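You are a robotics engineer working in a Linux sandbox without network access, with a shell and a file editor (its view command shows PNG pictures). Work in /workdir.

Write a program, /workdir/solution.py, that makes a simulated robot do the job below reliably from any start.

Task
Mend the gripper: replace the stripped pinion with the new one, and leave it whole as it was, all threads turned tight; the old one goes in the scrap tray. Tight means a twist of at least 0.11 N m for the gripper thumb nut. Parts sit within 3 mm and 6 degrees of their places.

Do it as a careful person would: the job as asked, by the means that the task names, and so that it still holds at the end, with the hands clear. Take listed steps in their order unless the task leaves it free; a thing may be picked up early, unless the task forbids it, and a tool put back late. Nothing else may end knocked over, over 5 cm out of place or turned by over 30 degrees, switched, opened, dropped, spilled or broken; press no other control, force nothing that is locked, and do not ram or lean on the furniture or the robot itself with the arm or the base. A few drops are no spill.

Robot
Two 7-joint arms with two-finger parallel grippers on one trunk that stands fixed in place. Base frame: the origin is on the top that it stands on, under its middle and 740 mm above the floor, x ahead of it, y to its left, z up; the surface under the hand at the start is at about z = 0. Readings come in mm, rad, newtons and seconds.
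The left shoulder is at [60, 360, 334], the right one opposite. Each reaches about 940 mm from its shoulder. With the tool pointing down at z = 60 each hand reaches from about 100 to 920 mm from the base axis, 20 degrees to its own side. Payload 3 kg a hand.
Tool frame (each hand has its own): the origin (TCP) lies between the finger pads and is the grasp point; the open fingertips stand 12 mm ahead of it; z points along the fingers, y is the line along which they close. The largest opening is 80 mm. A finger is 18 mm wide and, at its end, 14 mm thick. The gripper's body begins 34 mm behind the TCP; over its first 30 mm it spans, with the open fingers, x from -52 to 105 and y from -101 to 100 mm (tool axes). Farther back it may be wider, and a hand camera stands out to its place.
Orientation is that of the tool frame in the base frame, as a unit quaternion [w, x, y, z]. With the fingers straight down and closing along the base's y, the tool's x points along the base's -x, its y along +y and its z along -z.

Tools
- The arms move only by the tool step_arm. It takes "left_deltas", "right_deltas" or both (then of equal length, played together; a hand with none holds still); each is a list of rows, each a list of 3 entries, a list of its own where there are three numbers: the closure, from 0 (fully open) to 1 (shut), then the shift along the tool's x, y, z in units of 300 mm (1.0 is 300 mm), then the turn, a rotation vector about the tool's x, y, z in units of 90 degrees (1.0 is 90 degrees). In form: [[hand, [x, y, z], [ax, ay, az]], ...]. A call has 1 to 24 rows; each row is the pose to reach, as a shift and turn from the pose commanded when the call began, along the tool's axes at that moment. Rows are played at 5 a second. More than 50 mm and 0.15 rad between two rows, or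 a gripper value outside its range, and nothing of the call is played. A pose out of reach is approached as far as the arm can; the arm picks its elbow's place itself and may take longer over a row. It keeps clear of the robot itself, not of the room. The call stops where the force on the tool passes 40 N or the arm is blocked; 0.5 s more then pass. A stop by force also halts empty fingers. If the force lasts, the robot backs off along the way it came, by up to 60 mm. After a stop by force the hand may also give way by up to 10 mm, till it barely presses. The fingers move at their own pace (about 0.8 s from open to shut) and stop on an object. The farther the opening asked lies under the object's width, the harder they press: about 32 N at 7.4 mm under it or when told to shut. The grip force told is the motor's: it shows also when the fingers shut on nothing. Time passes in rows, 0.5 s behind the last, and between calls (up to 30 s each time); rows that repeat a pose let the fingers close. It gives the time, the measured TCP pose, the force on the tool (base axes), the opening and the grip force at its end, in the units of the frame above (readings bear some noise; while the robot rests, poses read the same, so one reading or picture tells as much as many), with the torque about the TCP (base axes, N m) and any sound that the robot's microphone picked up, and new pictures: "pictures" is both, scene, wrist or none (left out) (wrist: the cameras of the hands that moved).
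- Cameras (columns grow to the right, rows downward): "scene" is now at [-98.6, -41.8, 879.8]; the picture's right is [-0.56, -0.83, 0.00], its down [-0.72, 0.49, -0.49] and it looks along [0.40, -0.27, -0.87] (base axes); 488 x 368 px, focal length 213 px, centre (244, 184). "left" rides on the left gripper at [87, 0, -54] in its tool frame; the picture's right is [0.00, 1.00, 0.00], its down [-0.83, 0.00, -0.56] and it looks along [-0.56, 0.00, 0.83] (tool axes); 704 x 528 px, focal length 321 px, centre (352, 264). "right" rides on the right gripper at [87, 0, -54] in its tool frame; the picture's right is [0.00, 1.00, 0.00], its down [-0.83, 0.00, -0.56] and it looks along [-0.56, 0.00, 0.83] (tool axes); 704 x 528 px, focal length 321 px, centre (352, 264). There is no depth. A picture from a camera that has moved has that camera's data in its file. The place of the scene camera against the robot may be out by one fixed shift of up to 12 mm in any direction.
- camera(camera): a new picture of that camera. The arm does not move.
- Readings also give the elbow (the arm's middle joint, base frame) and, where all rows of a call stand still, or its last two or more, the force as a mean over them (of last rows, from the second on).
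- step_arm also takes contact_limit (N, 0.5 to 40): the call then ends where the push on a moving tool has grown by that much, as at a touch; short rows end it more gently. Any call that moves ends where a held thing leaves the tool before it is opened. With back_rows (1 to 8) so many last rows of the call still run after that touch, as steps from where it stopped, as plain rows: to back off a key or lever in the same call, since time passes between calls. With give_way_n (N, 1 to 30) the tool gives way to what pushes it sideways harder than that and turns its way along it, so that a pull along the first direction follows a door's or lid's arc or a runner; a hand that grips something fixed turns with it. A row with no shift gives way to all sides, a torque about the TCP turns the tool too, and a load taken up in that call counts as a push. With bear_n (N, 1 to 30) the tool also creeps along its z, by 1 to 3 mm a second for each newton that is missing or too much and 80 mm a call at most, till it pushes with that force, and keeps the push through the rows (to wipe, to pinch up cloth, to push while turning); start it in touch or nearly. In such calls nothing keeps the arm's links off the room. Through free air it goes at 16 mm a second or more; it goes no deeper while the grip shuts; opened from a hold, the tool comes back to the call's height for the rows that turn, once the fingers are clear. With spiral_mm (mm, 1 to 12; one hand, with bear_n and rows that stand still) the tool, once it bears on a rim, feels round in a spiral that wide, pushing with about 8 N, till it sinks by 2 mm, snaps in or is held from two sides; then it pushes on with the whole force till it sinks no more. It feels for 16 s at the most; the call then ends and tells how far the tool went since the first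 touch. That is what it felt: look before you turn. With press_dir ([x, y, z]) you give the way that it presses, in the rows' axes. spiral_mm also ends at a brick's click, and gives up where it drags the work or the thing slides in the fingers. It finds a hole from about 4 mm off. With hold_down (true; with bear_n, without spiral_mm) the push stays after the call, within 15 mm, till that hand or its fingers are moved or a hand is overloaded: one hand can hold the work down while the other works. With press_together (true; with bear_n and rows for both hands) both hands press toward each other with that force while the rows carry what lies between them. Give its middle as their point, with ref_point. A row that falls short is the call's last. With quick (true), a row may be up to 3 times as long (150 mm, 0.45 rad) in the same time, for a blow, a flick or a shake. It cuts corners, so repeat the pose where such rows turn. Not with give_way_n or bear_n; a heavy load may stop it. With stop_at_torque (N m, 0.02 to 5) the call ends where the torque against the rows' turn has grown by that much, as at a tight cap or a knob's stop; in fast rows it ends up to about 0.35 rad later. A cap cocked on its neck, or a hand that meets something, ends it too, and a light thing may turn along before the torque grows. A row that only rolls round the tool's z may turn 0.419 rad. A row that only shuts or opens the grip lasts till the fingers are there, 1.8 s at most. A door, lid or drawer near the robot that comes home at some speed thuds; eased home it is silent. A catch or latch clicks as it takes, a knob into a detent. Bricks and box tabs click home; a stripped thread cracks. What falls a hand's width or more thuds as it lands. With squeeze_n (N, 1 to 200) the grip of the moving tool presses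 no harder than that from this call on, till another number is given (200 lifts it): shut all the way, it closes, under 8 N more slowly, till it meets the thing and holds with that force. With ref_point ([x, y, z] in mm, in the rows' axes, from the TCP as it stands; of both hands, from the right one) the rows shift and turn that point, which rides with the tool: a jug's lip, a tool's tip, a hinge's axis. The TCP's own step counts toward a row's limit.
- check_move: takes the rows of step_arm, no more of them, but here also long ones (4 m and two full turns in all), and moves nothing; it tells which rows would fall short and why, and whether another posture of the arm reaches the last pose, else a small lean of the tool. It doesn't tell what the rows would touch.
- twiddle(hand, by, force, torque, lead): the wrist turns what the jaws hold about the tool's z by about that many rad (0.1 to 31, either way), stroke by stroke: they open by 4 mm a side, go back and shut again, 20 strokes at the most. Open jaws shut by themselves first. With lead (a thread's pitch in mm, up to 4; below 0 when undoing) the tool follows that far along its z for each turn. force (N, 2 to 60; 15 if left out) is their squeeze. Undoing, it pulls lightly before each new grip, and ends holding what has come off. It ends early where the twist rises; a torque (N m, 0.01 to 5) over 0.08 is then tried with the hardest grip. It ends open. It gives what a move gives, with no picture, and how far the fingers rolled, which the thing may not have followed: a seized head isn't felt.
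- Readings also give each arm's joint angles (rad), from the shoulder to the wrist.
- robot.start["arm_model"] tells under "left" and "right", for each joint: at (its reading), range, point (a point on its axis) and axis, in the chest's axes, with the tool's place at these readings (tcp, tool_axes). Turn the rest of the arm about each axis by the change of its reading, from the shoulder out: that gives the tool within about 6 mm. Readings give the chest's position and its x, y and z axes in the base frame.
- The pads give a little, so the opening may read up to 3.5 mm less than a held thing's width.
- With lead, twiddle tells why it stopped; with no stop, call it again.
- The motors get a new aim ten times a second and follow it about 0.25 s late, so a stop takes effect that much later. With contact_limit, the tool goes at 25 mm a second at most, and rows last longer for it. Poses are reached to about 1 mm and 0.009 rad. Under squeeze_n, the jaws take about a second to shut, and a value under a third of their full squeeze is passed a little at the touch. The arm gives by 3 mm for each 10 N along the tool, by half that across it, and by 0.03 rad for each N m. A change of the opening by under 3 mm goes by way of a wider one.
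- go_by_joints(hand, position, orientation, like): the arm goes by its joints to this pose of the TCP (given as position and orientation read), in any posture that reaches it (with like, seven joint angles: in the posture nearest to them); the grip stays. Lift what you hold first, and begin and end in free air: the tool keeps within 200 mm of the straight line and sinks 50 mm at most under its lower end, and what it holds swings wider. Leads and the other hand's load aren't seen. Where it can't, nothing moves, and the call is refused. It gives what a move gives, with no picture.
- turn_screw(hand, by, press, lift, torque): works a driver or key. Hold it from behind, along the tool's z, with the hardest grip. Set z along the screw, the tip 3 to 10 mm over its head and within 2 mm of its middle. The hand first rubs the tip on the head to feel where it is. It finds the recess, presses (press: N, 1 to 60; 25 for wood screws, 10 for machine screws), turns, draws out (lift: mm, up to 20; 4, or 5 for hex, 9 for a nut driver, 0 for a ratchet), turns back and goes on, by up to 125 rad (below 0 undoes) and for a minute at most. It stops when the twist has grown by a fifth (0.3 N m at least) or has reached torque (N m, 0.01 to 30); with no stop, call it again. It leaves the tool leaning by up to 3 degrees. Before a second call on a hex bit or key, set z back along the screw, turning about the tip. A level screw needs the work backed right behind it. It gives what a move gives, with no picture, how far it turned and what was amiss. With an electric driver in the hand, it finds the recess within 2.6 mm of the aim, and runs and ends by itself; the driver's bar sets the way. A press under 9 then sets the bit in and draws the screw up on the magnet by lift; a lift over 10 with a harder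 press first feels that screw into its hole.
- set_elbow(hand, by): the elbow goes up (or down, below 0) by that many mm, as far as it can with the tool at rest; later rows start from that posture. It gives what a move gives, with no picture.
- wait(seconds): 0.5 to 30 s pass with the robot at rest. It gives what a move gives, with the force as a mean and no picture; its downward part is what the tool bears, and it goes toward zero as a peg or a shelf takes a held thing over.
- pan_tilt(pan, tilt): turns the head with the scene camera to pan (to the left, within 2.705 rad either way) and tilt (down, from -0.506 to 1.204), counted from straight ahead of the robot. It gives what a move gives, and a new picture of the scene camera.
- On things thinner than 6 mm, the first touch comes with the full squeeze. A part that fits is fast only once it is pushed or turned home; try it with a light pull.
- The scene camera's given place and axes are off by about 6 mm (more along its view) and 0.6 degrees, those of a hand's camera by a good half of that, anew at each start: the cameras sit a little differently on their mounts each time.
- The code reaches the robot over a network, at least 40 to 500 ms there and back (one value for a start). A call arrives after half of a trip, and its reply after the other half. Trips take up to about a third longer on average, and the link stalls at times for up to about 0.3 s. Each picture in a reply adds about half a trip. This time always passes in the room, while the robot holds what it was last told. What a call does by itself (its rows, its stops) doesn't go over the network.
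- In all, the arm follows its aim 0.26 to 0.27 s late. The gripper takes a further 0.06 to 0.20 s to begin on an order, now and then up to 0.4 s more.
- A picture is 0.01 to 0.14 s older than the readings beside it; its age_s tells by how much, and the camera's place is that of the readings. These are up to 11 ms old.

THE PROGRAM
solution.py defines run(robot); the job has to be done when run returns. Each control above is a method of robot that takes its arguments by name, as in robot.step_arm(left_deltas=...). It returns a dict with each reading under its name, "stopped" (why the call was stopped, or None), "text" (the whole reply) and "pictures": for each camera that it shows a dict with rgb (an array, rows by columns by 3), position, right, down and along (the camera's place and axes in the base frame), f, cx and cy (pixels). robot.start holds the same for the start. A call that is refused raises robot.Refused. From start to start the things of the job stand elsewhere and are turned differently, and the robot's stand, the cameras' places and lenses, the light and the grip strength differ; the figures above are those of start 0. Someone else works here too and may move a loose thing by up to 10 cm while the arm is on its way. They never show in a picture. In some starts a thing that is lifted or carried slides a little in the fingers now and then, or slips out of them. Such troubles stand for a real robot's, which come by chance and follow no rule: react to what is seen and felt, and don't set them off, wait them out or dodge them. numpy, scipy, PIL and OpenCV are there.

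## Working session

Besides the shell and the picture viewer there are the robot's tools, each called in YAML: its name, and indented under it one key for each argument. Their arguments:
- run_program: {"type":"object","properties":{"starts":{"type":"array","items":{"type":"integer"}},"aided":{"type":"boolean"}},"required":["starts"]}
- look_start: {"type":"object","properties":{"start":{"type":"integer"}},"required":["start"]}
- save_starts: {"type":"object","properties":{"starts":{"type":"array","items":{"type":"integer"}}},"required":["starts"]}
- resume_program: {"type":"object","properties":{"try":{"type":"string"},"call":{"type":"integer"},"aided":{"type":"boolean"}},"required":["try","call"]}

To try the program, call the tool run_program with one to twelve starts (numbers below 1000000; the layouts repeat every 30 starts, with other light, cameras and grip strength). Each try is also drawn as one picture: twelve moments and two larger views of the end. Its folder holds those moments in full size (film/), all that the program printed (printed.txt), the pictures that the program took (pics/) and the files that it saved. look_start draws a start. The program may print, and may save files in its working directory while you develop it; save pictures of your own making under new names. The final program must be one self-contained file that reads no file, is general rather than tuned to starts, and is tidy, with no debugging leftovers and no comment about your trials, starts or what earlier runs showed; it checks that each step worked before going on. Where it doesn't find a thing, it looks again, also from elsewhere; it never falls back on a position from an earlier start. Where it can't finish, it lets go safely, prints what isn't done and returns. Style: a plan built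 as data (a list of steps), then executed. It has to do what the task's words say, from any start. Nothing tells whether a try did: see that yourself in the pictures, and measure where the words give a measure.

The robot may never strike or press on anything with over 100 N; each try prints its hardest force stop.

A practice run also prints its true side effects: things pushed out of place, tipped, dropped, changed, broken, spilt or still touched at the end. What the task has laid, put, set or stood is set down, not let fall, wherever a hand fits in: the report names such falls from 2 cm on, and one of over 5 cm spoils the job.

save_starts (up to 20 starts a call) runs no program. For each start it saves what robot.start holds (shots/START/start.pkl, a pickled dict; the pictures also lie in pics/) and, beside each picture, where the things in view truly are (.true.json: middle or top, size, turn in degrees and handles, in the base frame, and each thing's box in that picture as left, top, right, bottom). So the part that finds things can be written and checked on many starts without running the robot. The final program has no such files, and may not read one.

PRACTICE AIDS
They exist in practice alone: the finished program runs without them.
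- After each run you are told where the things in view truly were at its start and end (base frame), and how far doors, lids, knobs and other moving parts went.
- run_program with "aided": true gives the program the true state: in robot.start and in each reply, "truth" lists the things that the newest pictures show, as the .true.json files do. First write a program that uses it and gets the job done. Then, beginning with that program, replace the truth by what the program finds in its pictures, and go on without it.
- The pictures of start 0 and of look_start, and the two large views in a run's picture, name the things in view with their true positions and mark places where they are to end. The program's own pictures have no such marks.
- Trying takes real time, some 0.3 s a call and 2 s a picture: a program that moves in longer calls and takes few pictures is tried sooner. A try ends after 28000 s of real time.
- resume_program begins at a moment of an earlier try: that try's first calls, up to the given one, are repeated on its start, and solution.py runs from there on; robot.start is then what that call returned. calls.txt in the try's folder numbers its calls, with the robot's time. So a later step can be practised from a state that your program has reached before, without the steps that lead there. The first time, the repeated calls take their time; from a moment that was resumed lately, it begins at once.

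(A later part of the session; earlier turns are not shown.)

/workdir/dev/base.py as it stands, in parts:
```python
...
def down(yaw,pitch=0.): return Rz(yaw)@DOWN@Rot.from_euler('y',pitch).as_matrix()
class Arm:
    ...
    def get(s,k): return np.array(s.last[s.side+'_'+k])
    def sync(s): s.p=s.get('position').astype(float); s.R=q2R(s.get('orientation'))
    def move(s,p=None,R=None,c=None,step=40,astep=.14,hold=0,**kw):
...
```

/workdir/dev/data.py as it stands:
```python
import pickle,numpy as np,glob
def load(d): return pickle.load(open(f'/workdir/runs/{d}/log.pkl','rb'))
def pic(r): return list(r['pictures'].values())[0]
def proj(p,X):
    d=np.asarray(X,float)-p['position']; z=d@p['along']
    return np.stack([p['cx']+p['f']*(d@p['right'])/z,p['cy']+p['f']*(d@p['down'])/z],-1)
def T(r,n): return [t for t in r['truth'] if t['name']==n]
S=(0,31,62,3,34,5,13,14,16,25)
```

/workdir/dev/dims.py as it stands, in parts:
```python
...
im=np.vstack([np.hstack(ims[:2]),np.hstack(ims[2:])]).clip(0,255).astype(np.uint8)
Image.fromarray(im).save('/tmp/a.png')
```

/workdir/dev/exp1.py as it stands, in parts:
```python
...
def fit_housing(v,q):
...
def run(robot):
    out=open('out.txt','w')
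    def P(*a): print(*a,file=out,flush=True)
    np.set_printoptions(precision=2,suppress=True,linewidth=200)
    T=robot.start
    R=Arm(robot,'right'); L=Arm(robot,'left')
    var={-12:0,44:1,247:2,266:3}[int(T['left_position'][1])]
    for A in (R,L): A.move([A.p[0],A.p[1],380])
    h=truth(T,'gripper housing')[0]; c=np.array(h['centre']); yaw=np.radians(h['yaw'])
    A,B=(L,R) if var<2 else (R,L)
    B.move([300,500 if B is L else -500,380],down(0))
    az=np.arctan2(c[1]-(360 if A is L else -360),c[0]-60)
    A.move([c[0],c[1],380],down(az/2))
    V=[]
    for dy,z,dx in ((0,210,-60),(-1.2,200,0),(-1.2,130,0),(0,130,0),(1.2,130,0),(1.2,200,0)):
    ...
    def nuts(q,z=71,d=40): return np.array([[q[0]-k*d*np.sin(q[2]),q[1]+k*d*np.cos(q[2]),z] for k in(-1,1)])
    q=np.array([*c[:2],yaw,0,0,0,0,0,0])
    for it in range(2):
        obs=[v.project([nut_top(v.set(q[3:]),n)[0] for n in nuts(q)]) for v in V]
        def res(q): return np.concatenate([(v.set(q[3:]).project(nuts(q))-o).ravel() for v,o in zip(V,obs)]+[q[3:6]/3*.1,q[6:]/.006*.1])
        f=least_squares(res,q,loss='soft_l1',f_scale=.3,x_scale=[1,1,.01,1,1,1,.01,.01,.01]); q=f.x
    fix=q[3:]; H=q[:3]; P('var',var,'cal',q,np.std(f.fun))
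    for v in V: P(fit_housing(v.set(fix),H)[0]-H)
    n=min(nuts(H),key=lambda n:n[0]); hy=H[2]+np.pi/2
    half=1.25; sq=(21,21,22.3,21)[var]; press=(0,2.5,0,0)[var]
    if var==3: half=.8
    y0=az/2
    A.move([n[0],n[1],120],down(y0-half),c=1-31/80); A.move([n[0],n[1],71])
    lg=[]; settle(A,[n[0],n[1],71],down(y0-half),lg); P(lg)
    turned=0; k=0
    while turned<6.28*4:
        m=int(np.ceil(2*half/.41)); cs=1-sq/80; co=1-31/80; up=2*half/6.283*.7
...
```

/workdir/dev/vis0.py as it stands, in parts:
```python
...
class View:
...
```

```bash
cd /workdir; for s in 14 2 16 5; do echo == $s; cat runs/008_start$s/out.txt | cut -c1-260; done
```

```text
== 14
var 0 cal [ 404.86 -161.72   -1.68    2.03   -2.01   -0.28   -0.01   -0.01    0.  ] 0.15484883206750125
[0.33 0.04 0.  ]
[-0.03  0.03  0.  ]
[-0.03  0.01  0.  ]
[-0.01  0.15 -0.  ]
[0.2  0.09 0.  ]
[-0.02 -0.07  0.  ]
[[0.5, 0.7, -2.2, -2.8, 0.2, 1.6], [-0.2, -0.5, 0.4, -2.8, 0.2, 1.6], [0.2, -0.1, 0.5, 5.6, -0.5, -4.1], [-1.5, -0.7, 0.5, 2.8, -0.2, -4.1], [0.1, 1.2, 0.6, -4.1, 1.8, 4.4], [0.1, -0.5, -0.3, 4.4, 1.0, 5.9]]
  mid [0.2  1.06 0.  ] [0.7, 0.0, 0.2] 23.6 6.2 None 31.5
1 [-0.7   0.26 -0.1 ] [0.757, 0.581, 0.278, 2.009, -0.272, 0.593, -0.531] None 34.1
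2 [-0.6  -0.44 -0.5 ] [0.777, 0.581, 0.26, 2.009, -0.255, 0.586, -0.532] None 38.6
3 [-1.1   0.46  1.  ] [0.768, 0.576, 0.267, 2.016, -0.265, 0.585, -0.529] None 43.0
   housing [-1.34  1.39  1.66] 64 [([364.0, -157.0, 64.0], -29.0), ([443.0, -163.0, 63.0], -95.0)] 70
  mid [-1.1   0.56  1.2 ] [1.4, -0.8, 1.4] 23.5 7.0 None 45.7
4 [0.5  0.86 0.8 ] [0.754, 0.579, 0.278, 2.012, -0.271, 0.586, -0.527] None 48.1
5 [-0.8  -0.14  1.  ] [0.77, 0.579, 0.267, 2.007, -0.258, 0.595, -0.534] None 52.7
6 [-0.6   0.06  2.3 ] [0.756, 0.578, 0.279, 2.011, -0.272, 0.595, -0.522] None 57.1
   housing [-1.38  2.77  3.22] 69 [([364.0, -157.0, 65.0], 42.0), ([443.0, -161.0, 63.0], -93.0)] 139
  mid [-0.6   0.86  2.7 ] [2.4, 0.1, 3.2] 23.8 6.1 None 60.0
7 [-0.5  -0.14  1.2 ] [0.771, 0.578, 0.265, 2.011, -0.269, 0.588, -0.524] None 62.4
8 [-0.5   0.36  1.8 ] [0.757, 0.578, 0.278, 2.012, -0.276, 0.59, -0.525] None 66.8
9 [-0.6   0.46  3.1 ] [0.773, 0.571, 0.264, 2.014, -0.262, 0.592, -0.529] None 71.4
   housing [-0.81  3.74  5.38] 63 [([364.0, -157.0, 66.0], 112.0), ([444.0, -158.0, 63.0], -91.0)] 209
  mid [-0.3  -0.64  3.1 ] [-1.5, 0.4, 2.5] 23.9 6.8 None 73.9
10 [-1.    0.76  2.4 ] [0.761, 0.572, 0.274, 2.018, -0.267, 0.586, -0.527] None 76.3
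11 [-0.2  -0.44  2.6 ] [0.778, 0.574, 0.257, 2.007, -0.251, 0.595, -0.543] None 80.7
final [1.1  4.65 6.32] 99 [('gripper thumb nut', [366.0, -157.0, 67.0], 39.0), ('gripper thumb nut', [446.0, -157.0, 63.0], -90.0), ('stripped pinion', [406.0, -157.0, 48.0], -90.0)] 136
== 2
var 1 cal [ 308.49 -117.27   -1.85   -0.61    0.15   -0.43    0.      0.      0.  ] 0.09497106039857346
[-0.07  0.1  -0.  ]
[ 0.11 -0.06 -0.  ]
[-0.03  0.06  0.  ]
[ 0.18 -0.01  0.  ]
[-0.03 -0.05  0.  ]
[0.15 0.09 0.  ]
[[-0.2, -0.1, 0.3, -3.1, -2.5, -4.3], [-0.1, -0.5, 0.3, 6.3, 5.0, 6.9], [0.1, 0.8, -0.7, -3.1, -2.5, -4.3], [0.0, -0.4, 0.5, -3.1, -2.5, -4.3], [0.3, 0.7, -0.6, -0.6, 7.2, 6.9], [-0.1, -0.6, 1.0, 3.7, -4.7, -4.3]]
  mid [0.09 0.65 0.8 ] [0.7, -0.3, 1.4] 23.5 13.0 None 35.4
1 [-0.31  0.45  1.3 ] [0.864, 0.393, 0.257, 2.344, -0.248, 0.429, -0.48] None 38.2
2 [-0.11  0.15  1.5 ] [0.855, 0.393, 0.264, 2.344, -0.255, 0.431, -0.476] None 43.3
3 [-0.01 -0.35  1.5 ] [0.869, 0.393, 0.251, 2.34, -0.227, 0.433, -0.499] None 48.2
   housing [ 1.04 -0.06  0.67] 55 [([271.0, -107.0, 64.0], -38.0), ([348.0, -128.0, 63.0], -105.0)] 70
  mid [-0.41  0.15  1.8 ] [1.3, -0.8, 1.0] 23.5 13.2 None 51.5
4 [-0.01 -0.85  2.1 ] [0.862, 0.393, 0.258, 2.339, -0.234, 0.438, -0.489] None 54.3
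5 [-0.31 -0.25  2.  ] [0.878, 0.389, 0.244, 2.346, -0.23, 0.426, -0.49] None 59.2
6 [-0.11 -0.45  2.6 ] [0.895, 0.387, 0.229, 2.342, -0.218, 0.431, -0.494] None 64.2
   housing [-0.1   0.07  1.2 ] 58 [([270.0, -107.0, 65.0], 31.0), ([347.0, -127.0, 63.0], -105.0)] 139
  mid [ 0.09 -0.65  2.7 ] [0.0, -0.1, -0.3] 23.2 10.3 None 67.7
7 [-0.41 -0.55  3.  ] [0.904, 0.386, 0.222, 2.342, -0.199, 0.436, -0.517] None 70.3
8 [-0.51 -0.45  2.5 ] [0.922, 0.384, 0.206, 2.347, -0.195, 0.424, -0.517] None 75.2
9 [-0.31  0.05  3.8 ] [0.932, 0.379, 0.195, 2.349, -0.183, 0.426, -0.522] None 80.4
   housing [-0.02  0.33  1.63] 51 [([270.0, -107.0, 66.0], 101.0), ([347.0, -127.0, 63.0], -105.0)] 209
  mid [-0.51 -0.75  4.  ] [0.2, -2.5, 1.6] 23.2 13.4 None 83.7
10 [0.09 0.05 3.7 ] [0.935, 0.38, 0.192, 2.344, -0.171, 0.435, -0.538] None 86.5
11 [-0.51 -0.15  3.6 ] [0.951, 0.377, 0.178, 2.349, -0.164, 0.422, -0.539] None 92.0
final [0.3  0.68 1.57] 74 [('gripper thumb nut', [270.0, -107.0, 67.0], 25.0), ('gripper thumb nut', [347.0, -127.0, 63.0], -105.0), ('stripped pinion', [309.0, -117.0, 48.0], -105.0)] 136
== 16
var 2 cal [349.44  33.1   -1.29  -0.45   0.1   -0.86  -0.    -0.     0.  ] 0.14231760239826965
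[-0.05  0.1  -0.  ]
[0.2  0.04 0.  ]
[-0.12 -0.02  0.  ]
[ 0.14  0.26 -0.  ]
[-0.06  0.04  0.  ]
[0.02 0.15 0.  ]
[[0.2, 0.7, -0.6, -3.7, 1.5, 4.0], [0.4, -0.4, 0.4, 5.2, 2.2, -4.9], [0.1, 0.2, -0.2, -3.0, -7.4, 4.0], [-0.7, -0.2, 0.3, 4.5, 0.3, -4.9], [-0.4, -0.3, -0.1, -5.5, 2.3, 4.0], [1.1, -0.1, -0.1, 4.5, 0.3, -4.1]]
  mid [0.47 0.15 0.5 ] [-1.1, -0.4, 0.5] 24.0 5.0 None 37.3
1 [0.37 0.85 1.1 ] [0.665, 0.293, 0.283, 2.524, -0.236, 0.346, 1.951] None 39.8
2 [0.87 0.55 0.6 ] [0.698, 0.293, 0.253, 2.525, -0.213, 0.339, 1.93] None 44.4
3 [ 0.37 -0.05  1.1 ] [0.716, 0.288, 0.237, 2.529, -0.19, 0.337, 1.913] None 48.9
   housing [-0.31  0.73  2.77] 60 [([311.0, 22.0, 64.0], -11.0), ([387.0, 48.0, 63.0], -71.0)] 70
  mid [0.17 0.05 1.3 ] [-1.0, -0.4, 3.2] 24.0 3.2 None 51.8
4 [ 1.37 -0.05  1.3 ] [0.691, 0.29, 0.257, 2.527, -0.216, 0.34, 1.932] None 54.3
5 [ 0.27 -0.65  1.6 ] [0.728, 0.284, 0.227, 2.532, -0.197, 0.332, 1.923] None 58.9
6 [-0.03 -0.75  2.1 ] [0.698, 0.284, 0.253, 2.532, -0.206, 0.335, 1.929] None 63.6
   housing [-0.19 -0.05  4.45] 36 [([311.0, 22.0, 65.0], 53.0), ([386.0, 51.0, 63.0], -69.0)] 139
  mid [0.07 0.65 2.7 ] [-1.1, -0.9, 3.0] 23.8 3.4 None 66.6
7 [0.97 0.65 1.6 ] [0.719, 0.288, 0.236, 2.527, -0.185, 0.339, 1.906] None 69.3
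8 [0.87 0.25 2.7 ] [0.726, 0.283, 0.229, 2.527, -0.18, 0.344, 1.908] None 74.0
9 [ 0.27 -0.55  2.9 ] [0.716, 0.281, 0.237, 2.534, -0.19, 0.335, 1.918] None 78.5
   housing [ 0.93 -0.36  5.74] 11 [([311.0, 20.0, 66.0], 114.0), ([385.0, 53.0, 63.0], -66.0)] 209
  mid [0.57 0.05 2.8 ] [1.2, 0.3, 0.8] 23.6 3.9 None 81.4
10 [ 0.57 -0.35  2.5 ] [0.723, 0.283, 0.232, 2.531, -0.182, 0.34, 1.906] None 83.9
11 [0.07 0.35 3.3 ] [0.696, 0.283, 0.257, 2.531, -0.211, 0.339, 1.932] None 88.5
final [0.15 1.51 8.49] 62 [('gripper thumb nut', [312.0, 22.0, 67.0], 40.0), ('gripper thumb nut', [385.0, 56.0, 63.0], -65.0), ('stripped pinion', [348.0, 39.0, 48.0], -65.0)] 136
== 5
var 3 cal [280.53  35.46  -1.51   1.92   0.74   0.33   0.    -0.    -0.  ] 0.12911476219800536
[-0.07  0.01  0.  ]
[ 0.02  0.02 -0.  ]
[ 0.04 -0.01 -0.  ]
[ 0.04 -0.22 -0.  ]
[-0.03  0.07 -0.  ]
[ 0.01  0.13 -0.  ]
[[-0.4, -0.9, 0.8, 2.5, 3.7, 1.7], [0.8, 0.3, -1.0, -0.8, -5.9, -0.3], [-0.2, 0.5, 0.1, 0.5, 4.0, -0.3], [-0.3, -0.6, 0.2, 2.5, 3.7, -0.3], [0.1, 0.4, -0.3, -8.7, -4.9, -0.3], [-0.2, -0.6, -0.2, 3.4, -4.5, -0.3]]
  mid [0.2  0.06 0.3 ] [0.5, 1.1, 0.2] 23.2 6.6 None 33.3
1 [ 0.2  -0.84 -0.1 ] [-0.887, -0.48, 2.178, 2.541, 0.927, 0.492, 0.764] None 35.2
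2 [-0.6  -0.24 -0.1 ] [-0.885, -0.48, 2.18, 2.541, 0.923, 0.49, 0.768] None 38.5
3 [ 0.   -0.34  0.5 ] [-0.881, -0.48, 2.176, 2.543, 0.929, 0.487, 0.761] None 41.8
   housing [-1.37  0.4   1.87] 54 [([240.0, 33.0, 63.0], -178.0), ([320.0, 40.0, 63.0], -85.0)] 275
  mid [-0.5   0.16  0.6 ] [0.2, -0.9, 1.2] 22.8 6.6 None 43.9
4 [ 0.   -0.64  0.3 ] [-0.878, -0.482, 2.173, 2.541, 0.925, 0.492, 0.768] None 45.8
5 [-0.3  -0.74  0.7 ] [-0.878, -0.48, 2.171, 2.541, 0.925, 0.496, 0.766] None 49.1
6 [-0.1  -0.04  0.9 ] [-0.876, -0.482, 2.171, 2.541, 0.927, 0.492, 0.764] None 52.4
   housing [-0.7   0.59  2.59] 51 [([241.0, 33.0, 64.0], 92.0), ([320.0, 40.0, 63.0], -84.0)] 190
  mid [ 0.1  -0.44  0.9 ] [-0.7, -0.2, -0.1] 23.2 7.3 None 54.5
7 [-0.3  -0.34  0.7 ] [-0.878, -0.482, 2.171, 2.541, 0.925, 0.496, 0.764] None 56.4
8 [-0.4  -0.74  1.4 ] [-0.873, -0.478, 2.168, 2.545, 0.925, 0.489, 0.764] None 59.7
9 [ 0.3  -0.64  1.4 ] [-0.859, -0.49, 2.154, 2.541, 0.937, 0.503, 0.759] None 63.0
   housing [-0.92  1.17  2.87] 51 [([240.0, 33.0, 65.0], 2.0), ([320.0, 41.0, 63.0], -84.0)] 105
  mid [-0.2  -0.14  1.4 ] [0.4, -0.3, -0.3] 23.2 7.1 None 65.1
10 [-0.4   0.06  1.3 ] [-0.867, -0.487, 2.161, 2.539, 0.929, 0.503, 0.764] None 67.0
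11 [-0.3  -0.64  2.1 ] [-0.855, -0.49, 2.149, 2.541, 0.934, 0.508, 0.763] None 70.2
12 [-0.3  -0.44  1.6 ] [-0.869, -0.482, 2.162, 2.541, 0.923, 0.499, 0.764] None 73.5
   housing [-1.3   1.2   2.95] 51 [([240.0, 33.0, 66.0], -86.0), ([320.0, 41.0, 63.0], -84.0)] 20
  mid [-0.6  -0.74  2.1 ] [-0.1, 0.8, -0.7] 23.3 6.6 None 75.7
13 [-0.4  -0.34  2.3 ] [-0.866, -0.48, 2.161, 2.545, 0.925, 0.492, 0.768] None 77.6
14 [0.   0.06 2.1 ] [-0.866, -0.483, 2.159, 2.539, 0.915, 0.501, 0.773] None 80.8
15 [ 0.2  -1.24  2.6 ] [-0.864, -0.478, 2.157, 2.546, 0.923, 0.494, 0.764] None 84.1
   housing [-1.41  1.33  4.77] 51 [([240.0, 32.0, 66.0], -174.0), ([319.0, 43.0, 63.0], -82.0)] 295
  mid [-0.6  -1.04  2.6 ] [-0.7, -0.3, -0.6] 23.4 7.7 None 86.4
16 [-0.4  -1.24  3.1 ] [-0.85, -0.487, 2.145, 2.545, 0.929, 0.504, 0.764] None 88.2
final [-1.34  1.08  4.83] 88 [('gripper thumb nut', [240.0, 32.0, 67.0], -84.0), ('gripper thumb nut', [319.0, 43.0, 63.0], -82.0), ('stripped pinion', [280.0, 37.0, 48.0], -82.0)] 27
```

```bash
cd /workdir; python3 - <<'E'
src=open('dev/exp1.py').read()
head=src[:src.index("    n=min(nuts(H)")].replace("var={-12:0,44:1,247:2,266:3}[int(T['left_position'][1])]","var=0")
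body='''
    log=[]
    def shot(tag):
        r=robot.camera(camera=A.side); log.append((tag,r,A.last['text'])); pickle.dump((fix,log),open('log.pkl','wb')); return r
    def tt(r,*n): return [(t['name'][-6:],t['centre'],t['yaw'],t['tilt']) for t in r['truth'] if any(k in t['name'] for k in n)]
    def st(tag,r): P(tag,r[A.side+'_position'],r.get(A.side+'_mean force',r[A.side+'_wrist_force']),r[A.side+'_ft_torque'][2],r[A.side+'_grip_width'],r[A.side+'_grip_force'],r['stopped'],r['time_s'])
    for d in ([0,0,0],[.1,0,0],[.1,0,0],[.3,0,0],[.3,0,0],[-.3,0,0],[-.3,0,0],[0,.3,0],[0,.3,0],[0,-.6,0],[0,0,-.3],[0,0,-2],[0,0,-2],[0,0,-5],[0,0,-5],[0,0,-10],[1,0,0],[1,0,0],[-1,0,0],[0,0,0]):
        A.move(A.p+d); P(d,A.get('position')-A.p)
    def fine(p,tol=.3):
        for i in range(5):
            e=np.array(p)-A.get('position')
            if np.linalg.norm(e)<tol: break
            A.move(A.p+.6*e)
        P('fine',i,e)
    hy=H[2]+np.pi/2; y0=az/2; half=1.25; cs=1-20/80; co=1-31/80; press=3.3
    def refit(tag):
        nonlocal H
        A.move([A.p[0],A.p[1],140]); A.move([H[0],H[1],140],down(hy),hold=1); r=shot(tag); H,cnt=fit_housing(View(r['pictures'][A.side],fix),H); P(tag,(H-q[:3])*[1,1,57.3],cnt,tt(r,'nut','bridge','pinion','jaw'))
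    for k in (0,1):
        n=nuts(H)[k]
        A.move([n[0],n[1],140],down(y0-half),c=co); A.move([n[0],n[1],71]); fine([n[0],n[1],71])
        for j in range(20 if k==0 else 18):
            m=6; up=2*half/6.283*(j<15)
            rows=[[cs,[0,0,0],[0,0,0]],[cs,[0,0,press/300],[0,0,0]]]+[[cs,[0,0,(press-up*(i+1)/m)/300],[0,0,-2*half*(i+1)/m/1.5708]] for i in range(m)]
            rows+=[[cs,[0,0,-up/300],rows[-1][2]]]
            rows+=[[co]+rows[-1][1:]]+[[co,[0,0,-up/300],[0,0,-2*half*(m-i-1)/m/1.5708]] for i in range(m)]
            r=robot.step_arm(**{A.side+'_deltas':rows}); A.last=r; A.p=A.p+[0,0,up]
            if j>10 and k==0: P(j,(j+1)*2.5/6.283,[(t['centre'],t['yaw'],t['foot_top_z']) for t in shot('turn')['truth'] if 'nut' in t['name']],r['time_s'])
        A.move([n[0],n[1],77],down(hy)); fine([n[0],n[1],77]); shot('nut before grip')
        st('grip',A.move(c=1-17/80,hold=2)); shot('nut gripped')
        for dz in (2,2,4,8): st('lift',A.move(A.p+[0,0,dz],hold=2,contact_limit=4))
        A.move([A.p[0],A.p[1],125]); P(tt(shot('nut lifted'),'nut'))
        sp=[300+55*k,-300]
        A.move([*sp,125],down(0)); A.move([*sp,25]); st('down',A.move([*sp,10],contact_limit=3)); shot('nut down'); A.sync()
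        st('open',A.move(c=co,hold=1)); shot('nut released'); A.move([*sp,70]); P(tt(shot('nut on table'),'nut')); refit('housing')
    u=np.array([np.cos(hy),np.sin(hy),0]); g=np.array([H[0],H[1],0])+27*u
    A.move(g+[0,0,120],c=1-38/80); A.move(g+[0,0,75]); st('at bridge',A.move(g+[0,0,62],contact_limit=3)); fine(g+[0,0,62]); shot('bridge before grip')
    st('grip',A.move(c=1-20/80,hold=2)); shot('bridge gripped')
    for dz in (3,5,8,8): st('lift',A.move(A.p+[0,0,dz],hold=2,contact_limit=5))
    A.move([A.p[0],A.p[1],125]); P(tt(shot('bridge lifted'),'bridge','pinion'))
    sp=[330,-380]
    A.move([*sp,125],down(0)); shot('bridge carried'); A.move([*sp,25]); st('down',A.move([*sp,10],contact_limit=3)); shot('bridge down'); A.sync()
    st('open',A.move(c=1-40/80,hold=1)); shot('bridge released'); A.move([*sp,90]); P(tt(shot('bridge on table'),'bridge')); refit('housing')
    g=np.array([H[0],H[1],0])
    A.move(g+[0,0,120],down(hy-1.0),c=1-26/80,hold=1); shot('open housing'); A.move(g+[0,0,75]); st('at old',A.move(g+[0,0,62],contact_limit=3)); fine(g+[0,0,62]); shot('old before grip')
    st('grip',A.move(c=1-9/80,hold=2)); shot('old gripped')
    for dz in (3,5,8,8): st('lift',A.move(A.p+[0,0,dz],hold=2,contact_limit=5))
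    A.move([A.p[0],A.p[1],135]); P(tt(shot('old lifted'),'pinion','jaw'))
    A.move([146,-136,135],down(-.8)); A.move([146,-136,45]); st('down',A.move([146,-136,20],contact_limit=3)); A.sync(); A.move(c=.5,hold=1); A.move([146,-136,135],hold=1); shot('tray')
    refit('housing')
    for dy in (-1.2,0): A.move([H[0],H[1],110],down(hy+dy),hold=1); shot('bare')
'''
open('dev/exp2.py','w').write(head+body)
E
cat dev/base.py dev/vis0.py dev/exp2.py > solution.py
```

```text
(no output)
```

run_program:
  starts: [2,32]
  aided: true

```text
start 2: the program ran to its end; ended at 361 s after 203 calls; force stops 0; side effects: none; picture: runs/009_start2/film.png
truly, at the start (base frame, mm): gripper housing middle [309.0, -117.0, 33.0], turned -106.0 degrees; gripper jaw middle [297.0, -128.0, 65.0], turned -106.0 degrees; gripper jaw middle [320.0, -107.0, 65.0], turned 74.0 degrees; pinion middle [324.0, 54.0, 12.0], turned 74.0 degrees; bearing bridge middle [309.0, -117.0, 51.0], turned -106.0 degrees; gripper thumb nut middle [270.0, -106.0, 63.0], turned -106.0 degrees; gripper thumb nut middle [347.0, -128.0, 63.0], turned -106.0 degrees; stripped pinion middle [309.0, -117.0, 48.0], turned -106.0 degrees; grip scrap tray top [146.0, -136.0, 4.0], turned -8.0 degrees; gripper leaflet middle [553.0, -140.0, 133.0], turned -92.0 degrees; pinion board middle [344.0, 151.0, 7.0], turned -100.0 degrees
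truly, at the end (base frame, mm): gripper housing middle [311.0, -117.0, 33.0], turned -108.0 degrees; gripper jaw middle [300.0, -127.0, 65.0], turned -107.0 degrees; gripper jaw middle [323.0, -106.0, 65.0], turned 73.0 degrees; pinion middle [324.0, 54.0, 12.0], turned 74.0 degrees; bearing bridge middle [302.0, -378.0, 4.0], turned -91.0 degrees; gripper thumb nut middle [301.0, -300.0, 8.0], turned -101.0 degrees; gripper thumb nut middle [356.0, -301.0, 8.0], turned -32.0 degrees; stripped pinion middle [145.0, -136.0, 16.0], turned -80.0 degrees; grip scrap tray top [146.0, -136.0, 4.0], turned -8.0 degrees; scrap tray middle [146.0, -136.0, 12.0], turned -8.0 degrees; gripper leaflet middle [553.0, -140.0, 133.0], turned -92.0 degrees; pinion board middle [344.0, 151.0, 7.0], turned -100.0 degrees
stopped stopped in row 1 (left hand): the force on the tool changed by as much as was asked; the commanded pose now lies on the row's line, as far along as the tool got
stopped stopped in row 1 (left hand): the force on the tool changed by as much as was asked; the commanded pose now lies on the row's line, as far along as the tool got
stopped stopped in row 1 (left hand): the force on the tool changed by as much as was asked; the commanded pose now lies on the row's line, as far along as the tool got
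stopped stopped in row 3 (left hand): the held thing left the tool; the commanded pose is now the measured one
stopped stopped in row 1 (left hand): the force on the tool changed by as much as was asked; the commanded pose now lies on the row's line, as far along as the tool got
stopped stopped in row 1 (left hand): the force on the tool changed by as much as was asked; the commanded pose now lies on the row's line, as far along as the tool got
stopped stopped in row 1 (left hand): the force on the tool changed by as much as was asked; the commanded pose now lies on the row's line, as far along as the tool got

start 32: the program ran to its end; ended at 322 s after 203 calls; force stops 0; side effects: none; picture: runs/009_start32/film.png
truly, at the start (base frame, mm): gripper housing middle [309.0, -117.0, 33.0], turned -106.0 degrees; gripper jaw middle [297.0, -128.0, 65.0], turned -106.0 degrees; gripper jaw middle [320.0, -107.0, 65.0], turned 74.0 degrees; pinion middle [324.0, 54.0, 12.0], turned 74.0 degrees; bearing bridge middle [309.0, -117.0, 51.0], turned -106.0 degrees; grip scrap tray top [146.0, -136.0, 4.0], turned -8.0 degrees; gripper leaflet middle [553.0, -140.0, 133.0], turned -92.0 degrees; pinion board middle [344.0, 151.0, 7.0], turned -100.0 degrees
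truly, at the end (base frame, mm): gripper housing middle [310.0, -119.0, 33.0], turned -107.0 degrees; gripper jaw middle [298.0, -128.0, 65.0], turned -107.0 degrees; gripper jaw middle [322.0, -107.0, 65.0], turned 74.0 degrees; pinion middle [324.0, 54.0, 12.0], turned 74.0 degrees; bearing bridge middle [304.0, -377.0, 4.0], turned -91.0 degrees; gripper thumb nut middle [300.0, -299.0, 8.0], turned -107.0 degrees; gripper thumb nut middle [352.0, -302.0, 8.0], turned -45.0 degrees; stripped pinion middle [146.0, -135.0, 16.0], turned -80.0 degrees; grip scrap tray top [146.0, -136.0, 4.0], turned -8.0 degrees; scrap tray middle [146.0, -136.0, 12.0], turned -8.0 degrees; gripper leaflet middle [553.0, -140.0, 133.0], turned -92.0 degrees; pinion board middle [344.0, 151.0, 7.0], turned -100.0 degrees
stopped stopped in row 1 (left hand): the force on the tool changed by as much as was asked; the commanded pose now lies on the row's line, as far along as the tool got
stopped stopped in row 1 (left hand): the force on the tool changed by as much as was asked; the commanded pose now lies on the row's line, as far along as the tool got
stopped stopped in row 1 (left hand): the force on the tool changed by as much as was asked; the commanded pose now lies on the row's line, as far along as the tool got
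stopped stopped in row 1 (left hand): the force on the tool changed by as much as was asked; the commanded pose now lies on the row's line, as far along as the tool got
stopped stopped in row 1 (left hand): the force on the tool changed by as much as was asked; the commanded pose now lies on the row's line, as far along as the tool got
```

```bash
cd /workdir; tail -n +8 runs/009_start2/out.txt | cut -c1-330 | sed 's/\.0,/,/g; s/\.0\]/]/g'
```

```text
[0, 0, 0] [0.1 0.4 0. ]
[0.1, 0, 0] [-0.1  0.5  0. ]
[0.1, 0, 0] [-0.2  0.4  0. ]
[0.3, 0, 0] [-0.5  0.4  0. ]
[0.3, 0, 0] [0.4 0.3 0. ]
[-0.3, 0, 0] [0.6 0.3 0. ]
[-0.3, 0, 0] [0.9 0.3 0. ]
[0, 0.3, 0] [-0.2  0.3 -0.1]
[0, 0.3, 0] [-0.1  0.  -0.1]
[0, -0.6, 0] [-0.2  0.5 -0.1]
[0, 0, -0.3] [-0.2  0.6  0.2]
[0, 0, -2] [-0.1  0.5 -0.3]
[0, 0, -2] [-0.   0.3 -0.7]
[0, 0, -5] [ 0.1  0.2 -0.6]
[0, 0, -5] [ 0.1  0.3 -0.4]
[0, 0, -10] [-0.  -0.4 -0.3]
[1, 0, 0] [-0.1  0.4 -0.4]
[1, 0, 0] [-0.1  0.2 -0.6]
[-1, 0, 0] [-0.1  0.7 -0.5]
[0, 0, 0] [-0.   0.7 -0.4]
fine 4 [ 0.11  0.05 -0.6 ]
11 4.774789113480821 [([271, -106, 67], 174, [59, 75]), ([348, -126, 63], -105, [55, 71])] 104.8
12 5.172688206270889 [([270, -106, 68], -43, [60, 76]), ([348, -126, 63], -104, [55, 71])] 109.7
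13 5.570587299060958 [([271, -106, 68], 101, [60, 76]), ([348, -126, 63], -104, [55, 71])] 114.8
14 5.968486391851026 [([271, -107, 69], -116, [61, 77]), ([348, -126, 63], -104, [55, 71])] 119.4
15 6.3663854846410945 [([271, -107, 69], 27, [61, 77]), ([348, -126, 63], -104, [55, 71])] 124.1
16 6.764284577431163 [([271, -106, 69], 171, [61, 77]), ([348, -126, 63], -104, [55, 71])] 128.8
17 7.162183670221231 [([270, -107, 69], -45, [61, 77]), ([348, -126, 63], -104, [55, 71])] 133.8
18 7.5600827630113 [([271, -106, 69], 99, [61, 77]), ([348, -126, 63], -104, [55, 71])] 138.9
19 7.957981855801369 [([270, -107, 69], -117, [61, 77]), ([348, -126, 63], -104, [55, 71])] 143.5
fine 4 [-0.39 -0.65  0.1 ]
grip [269.9, -107, 77] [0.04, 0.18, 0.35] -0.02 23.0 30.6 None 153.5
lift [270, -106.9, 79] [0.15, 0.26, 0.08] 0.01 23.0 30.3 None 155.1
lift [270, -106.9, 80.7] [0.29, 0.17, 0.12] -0.02 23.0 30.3 None 156.5
lift [270.1, -106.6, 84.8] [0.11, 0.19, -0.02] -0.01 23.0 30.6 None 157.9
lift [270.2, -106.7, 92.7] [0.07, 0.11, 0.03] -0.01 23.0 30.5 None 159.4
[('mb nut', [270, -107, 116], -117, 0), ('mb nut', [348, -126, 63], -104, 0)]
down [300.9, -299.7, 16.3] [0.1, 0, 0.5] 0.04 23.0 31.1 stopped in row 1 (left hand): the force on the tool changed by as much as was asked; the commanded pose now lies on the row's line, as far along as the tool got 165.2
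open [300.9, -299.7, 16.3] [0.02, -0.14, 0.18] 0.01 30.6 0.1 None 166.9
[('mb nut', [301, -300, 8], -101, 0), ('mb nut', [348, -126, 63], -104, 0)]
housing [0.84 1.   1.85] 82 [('er jaw', [298, -127, 65], -105, 0), ('er jaw', [320, -105, 65], 76, 0), ('pinion', [324, 54, 12], 74, 0), ('bridge', [309, -116, 51], -104, 0), ('mb nut', [301, -300, 8], -101, 0), ('mb nut', [348, -126, 63], -104, 0), ('pinion', [309, -116, 48]
fine 4 [ 0.14 -0.95 -0.4 ]
fine 4 [ 0.44 -0.15 -0.3 ]
grip [347.8, -125.8, 77.2] [0.04, 0.16, 0.01] -0.01 23.0 33.8 None 272.1
lift [348, -126, 78.4] [0.18, 0, -0.12] 0.02 23.0 34.2 None 273.9
lift [347.8, -125.9, 80.4] [0.05, -0.05, -0.4] 0.0 23.0 34.3 None 275.2
lift [347.9, -125.9, 84.3] [0.02, 0.04, -0.16] 0.0 23.0 34.0 None 276.6
lift [348.3, -125.1, 92.3] [0.14, -0.32, -0.04] -0.01 23.0 33.9 None 278.1
[('mb nut', [301, -300, 8], -101, 0), ('mb nut', [350, -126, 117], -48, 0)]
down [354.2, -300.7, 15.6] [-1.2, -0.3, 0] 0.05 23.0 33.8 stopped in row 1 (left hand): the force on the tool changed by as much as was asked; the commanded pose now lies on the row's line, as far along as the tool got 284.0
open [353.9, -300.5, 15.4] [-0.17, 0.16, 0.04] -0.01 31.0 0.1 None 285.7
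[('mb nut', [301, -300, 8], -101, 0), ('mb nut', [356, -301, 8], -32, 0)]
housing [1.06 0.59 2.02] 11 [('er jaw', [301, -138, 65], -94, 0), ('er jaw', [318, -112, 65], 87, 0), ('pinion', [324, 54, 12], 74, 0), ('bridge', [309, -125, 51], -93, 0), ('mb nut', [301, -300, 8], -101, 0), ('mb nut', [356, -301, 8], -32, 0), ('pinion', [309, -125, 48], -9
at bridge [336.6, -123.7, 66.8] [0, -0.3, -0.7] 0.02 38.2 0.1 stopped in row 1 (left hand): the force on the tool changed by as much as was asked; the commanded pose now lies on the row's line, as far along as the tool got 295.3
fine 4 [ 0.02 -0.16  0.4 ]
grip [335.6, -124, 61.8] [-0.02, -0.24, 0.08] 0.02 26.8 33.8 None 302.5
lift [335.5, -124.2, 64.6] [0.31, 0.13, -0.06] 0.0 26.8 34.2 None 304.2
lift [335.4, -124.1, 69.7] [0.16, 0.16, -0.34] -0.01 26.8 34.5 None 305.5
lift [335.6, -124.3, 77.9] [0.17, 0.21, 0.1] 0.0 26.8 34.3 None 307.0
lift [335.6, -124.3, 86.1] [-0.13, 0.1, -0.04] -0.01 26.8 34.2 None 308.5
[('pinion', [324, 54, 12], 74, 0), ('bridge', [313, -116, 114], -107, 0), ('pinion', [311, -117, 48], -106, 0), (' board', [344, 151, 7], -100, 0)]
down [328.4, -380.1, 20.2] [-1.4, 0.1, 0.8] 0.02 20.3 0.1 stopped in row 1 (left hand): the force on the tool changed by as much as was asked; the commanded pose now lies on the row's line, as far along as the tool got 315.7
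open [328.5, -380, 20.1] [-0.29, -0.3, -0.25] 0.0 40.1 0.0 None 317.4
[('bridge', [302, -378, 4], -91, 0)]
housing [ 2.74  0.45 -1.56] 76 [('er jaw', [300, -127, 65], -107, 0), ('er jaw', [323, -105, 65], 72, 0), ('pinion', [324, 54, 12], 74, 0), ('bridge', [302, -378, 4], -91, 0), ('mb nut', [301, -300, 8], -101, 0), ('mb nut', [356, -301, 8], -32, 0), ('pinion', [311, -117, 48],
at old [312.2, -116.4, 58.7] [1.1, 0.3, 0.1] -0.01 25.8 0.0 stopped in row 1 (left hand): the force on the tool changed by as much as was asked; the commanded pose now lies on the row's line, as far along as the tool got 328.7
fine 4 [-0.07 -0.72  0.4 ]
grip [311.1, -117.2, 61.8] [-0.24, -0.37, 0.22] 0.0 14.9 31.7 None 335.4
lift [310.8, -117.2, 64.9] [0.11, -0.21, 0.14] 0.0 14.9 32.0 None 337.1
lift [310.7, -117.3, 70.1] [-0.24, 0.06, -0.15] -0.01 14.9 30.9 None 338.4
lift [312.1, -116.8, 77.6] [0.19, 0.1, -0.18] -0.01 14.9 31.9 None 339.9
lift [311.7, -117.4, 86] [0.02, -0.08, -0.08] 0.0 14.9 31.5 None 341.4
[('er jaw', [300, -127, 65], -107, 0), ('er jaw', [323, -106, 65], 73, 0), ('pinion', [324, 54, 12], 74, 0), ('pinion', [312, -117, 122], -107, 0), (' board', [344, 151, 7], -100, 0)]
down [144.9, -135.9, 29.8] [-0.6, 0.1, 1.8] -0.03 14.5 30.8 stopped in row 1 (left hand): the force on the tool changed by as much as was asked; the commanded pose now lies on the row's line, as far along as the tool got 347.8
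housing [ 2.76  0.04 -1.59] 83 [('er jaw', [300, -127, 65], -107, 0), ('er jaw', [323, -106, 65], 73, 0), ('pinion', [324, 54, 12], 74, 0), ('bridge', [302, -378, 4], -91, 0), ('mb nut', [301, -300, 8], -101, 0), ('mb nut', [356, -301, 8], -32, 0), ('pinion', [145, -136, 16],
```

```bash
cd /workdir; tail -n +37 runs/009_start32/out.txt | grep -v "^lift" | cut -c1-150 | sed 's/\.0,/,/g; s/\.0\]/]/g'; python3 - <<'E'
import sys; sys.path.insert(0,'dev')
from data import *
from PIL import Image
fix,L=load('009_start2')
for i,(t,r,txt) in enumerate(L):
    if i>8: print(i,t,[l.split(': ')[1] for l in txt.split('\n') if l.startswith('left_position')],end='; ')
def m(idx,f,sc=1,crop=None,cols=3):
    ims=[pic(L[i][1])['rgb'] for i in idx]
    if crop: ims=[i[crop[1]:crop[3],crop[0]:crop[2]] for i in ims]
    im=np.vstack([np.hstack(ims[k:k+cols]) for k in range(0,len(ims),cols)])
    Image.fromarray(im).resize((int(im.shape[1]*sc),int(im.shape[0]*sc)),Image.BICUBIC).save(f)
T_=[t for t,_,_ in L]
m([T_.index(t) for t in ('bridge before grip','bridge gripped','bridge lifted','bridge carried','bridge down','bridge on table')],'/tmp/a.png',.9)
m([T_.index('open housing'),T_.index('old gripped'),T_.index('old lifted'),len(L)-3,len(L)-2,len(L)-1],'/tmp/b.png',1.5,(140,110,564,500))
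E
```

```text
19 7.957981855801369 [([270, -106, 69], -123, [61, 77]), ([348, -120, 63], -100, [55, 71])] 131.1
fine 4 [-0.22  0.59  0.6 ]
grip [270.1, -106.7, 77.2] [-0.09, 0.1, 0.47] 0.02 22.5 32.8 None 139.5
[('mb nut', [271, -104, 116], -123, 0)]
down [301.4, -299.2, 16.8] [-0.1, -0.1, 1] 0.02 22.5 33.2 stopped in row 1 (left hand): the force on the tool changed by as much as was asked; the c
open [301.4, -299.2, 16.7] [0.03, 0.23, 0.37] -0.02 30.5 0.1 None 151.2
[('mb nut', [300, -299, 8], -107, 0)]
housing [1.91 1.32 0.91] 25 [('er jaw', [299, -125, 65], -100, 0), ('er jaw', [319, -101, 65], 80, 0), ('pinion', [324, 54, 12],
fine 4 [-1.22  0.22  1.7 ]
fine 4 [-0.12  0.82 -0.5 ]
grip [348.8, -126.2, 76.4] [0.21, -0.14, 0.03] 0.01 22.7 37.2 None 248.7
[('mb nut', [300, -299, 8], -107, 0), ('mb nut', [346, -125, 115], -61, 0)]
down [353, -302.2, 15.6] [0.3, 0.4, 1.4] 0.04 22.7 36.5 stopped in row 1 (left hand): the force on the tool changed by as much as was asked; the com
open [351.9, -302.4, 15.9] [-0.16, -0.24, 0.05] 0.01 30.6 0.0 None 259.8
[('mb nut', [300, -299, 8], -107, 0), ('mb nut', [352, -302, 8], -45, 0)]
housing [ 1.98 -1.04  1.46] 18 [('er jaw', [300, -139, 65], -90, 0), ('er jaw', [315, -113, 65], 90, 0), ('pinion', [324, 54, 12.0
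at bridge [336.9, -124, 62.4] [0.5, -0.6, 0.6] 0.02 37.7 0.0 None 267.2
fine 4 [-0.42 -0.08 -0.4 ]
grip [337.2, -126.8, 61.4] [0.06, 0.17, 0.22] 0.0 26.6 41.3 None 273.0
[('pinion', [324, 54, 12], 74, 0), ('bridge', [308, -118, 117], -106, 0), (' board', [344, 151, 7], -100, 0)]
down [331.8, -377.8, 14.9] [0.5, 1, 0.6] 0.01 26.6 41.5 stopped in row 1 (left hand): the force on the tool changed by as much as was asked; the com
open [331.7, -377.8, 14.8] [-0.03, 0.22, -0.07] -0.03 40.1 0.0 None 285.4
[('bridge', [304, -377, 4], -91, 0)]
housing [ 0.55 -0.95 -0.45] 88 [('er jaw', [298, -128, 65], -107, 0), ('er jaw', [321, -107, 65], 73, 0), ('pinion', [324, 54, 12.
at old [305.5, -120.1, 58.6] [1.9, 0, 1.2] 0.01 25.8 0.0 stopped in row 1 (left hand): the force on the tool changed by as much as was asked; the co
fine 4 [ 0.19  0.14 -0.4 ]
grip [309.6, -118.7, 61.2] [-0.07, 0.06, -0.07] 0.02 14.8 36.5 None 300.4
[('er jaw', [298, -128, 65], -107, 0), ('er jaw', [322, -107, 65], 74, 0), ('pinion', [324, 54, 12], 74, 0), ('pinion', [310.0
down [146.4, -135.3, 28.9] [-0.2, 0.3, 0.4] -0.01 14.8 36.7 stopped in row 1 (left hand): the force on the tool changed by as much as was asked; the c
housing [ 1.27 -1.34 -0.51] 91 [('er jaw', [298, -128, 65], -107, 0), ('er jaw', [322, -107, 65], 74, 0), ('pinion', [324, 54, 12.
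9 nut before grip ['[270.3, -105.7, 76.9]']; 10 nut gripped ['[269.9, -107.0, 77.0]']; 11 nut lifted ['[269.2, -107.1, 124.4]']; 12 nut down ['[300.9, -299.7, 16.3]']; 13 nut released ['[300.9, -299.7, 16.3]']; 14 nut on table ['[299.9, -299.4, 69.6]']; 15 housing ['[307.2, -116.9, 139.3]']; 16 nut before grip ['[347.7, -125.8, 77.3]']; 17 nut gripped ['[347.8, -125.8, 77.2]']; 18 nut lifted ['[348.1, -126.2, 124.1]']; 19 nut down ['[354.2, -300.7, 15.6]']; 20 nut released ['[353.9, -300.5, 15.4]']; 21 nut on table ['[354.5, -299.6, 70.8]']; 22 housing ['[308.9, -117.6, 140.4]']; 23 bridge before grip ['[335.6, -123.9, 61.7]']; 24 bridge gripped ['[335.6, -124.0, 61.8]']; 25 bridge lifted ['[336.2, -123.2, 124.7]']; 26 bridge carried ['[329.8, -378.5, 125.0]']; 27 bridge down ['[328.4, -380.1, 20.2]']; 28 bridge released ['[328.5, -380.0, 20.1]']; 29 bridge on table ['[330.7, -379.2, 90.1]']; 30 housing ['[309.5, -115.7, 133.4]']; 31 open housing ['[311.4, -116.3, 112.5]']; 32 old before grip ['[311.2, -116.2, 61.6]']; 33 old gripped ['[311.1, -117.2, 61.8]']; 34 old lifted ['[312.0, -116.2, 135.4]']; 35 tray ['[147.8, -135.7, 133.3]']; 36 housing ['[312.3, -115.7, 139.5]']; 37 bare ['[311.8, -116.9, 109.7]']; 38 bare ['[311.7, -117.4, 110.1]']; 
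```

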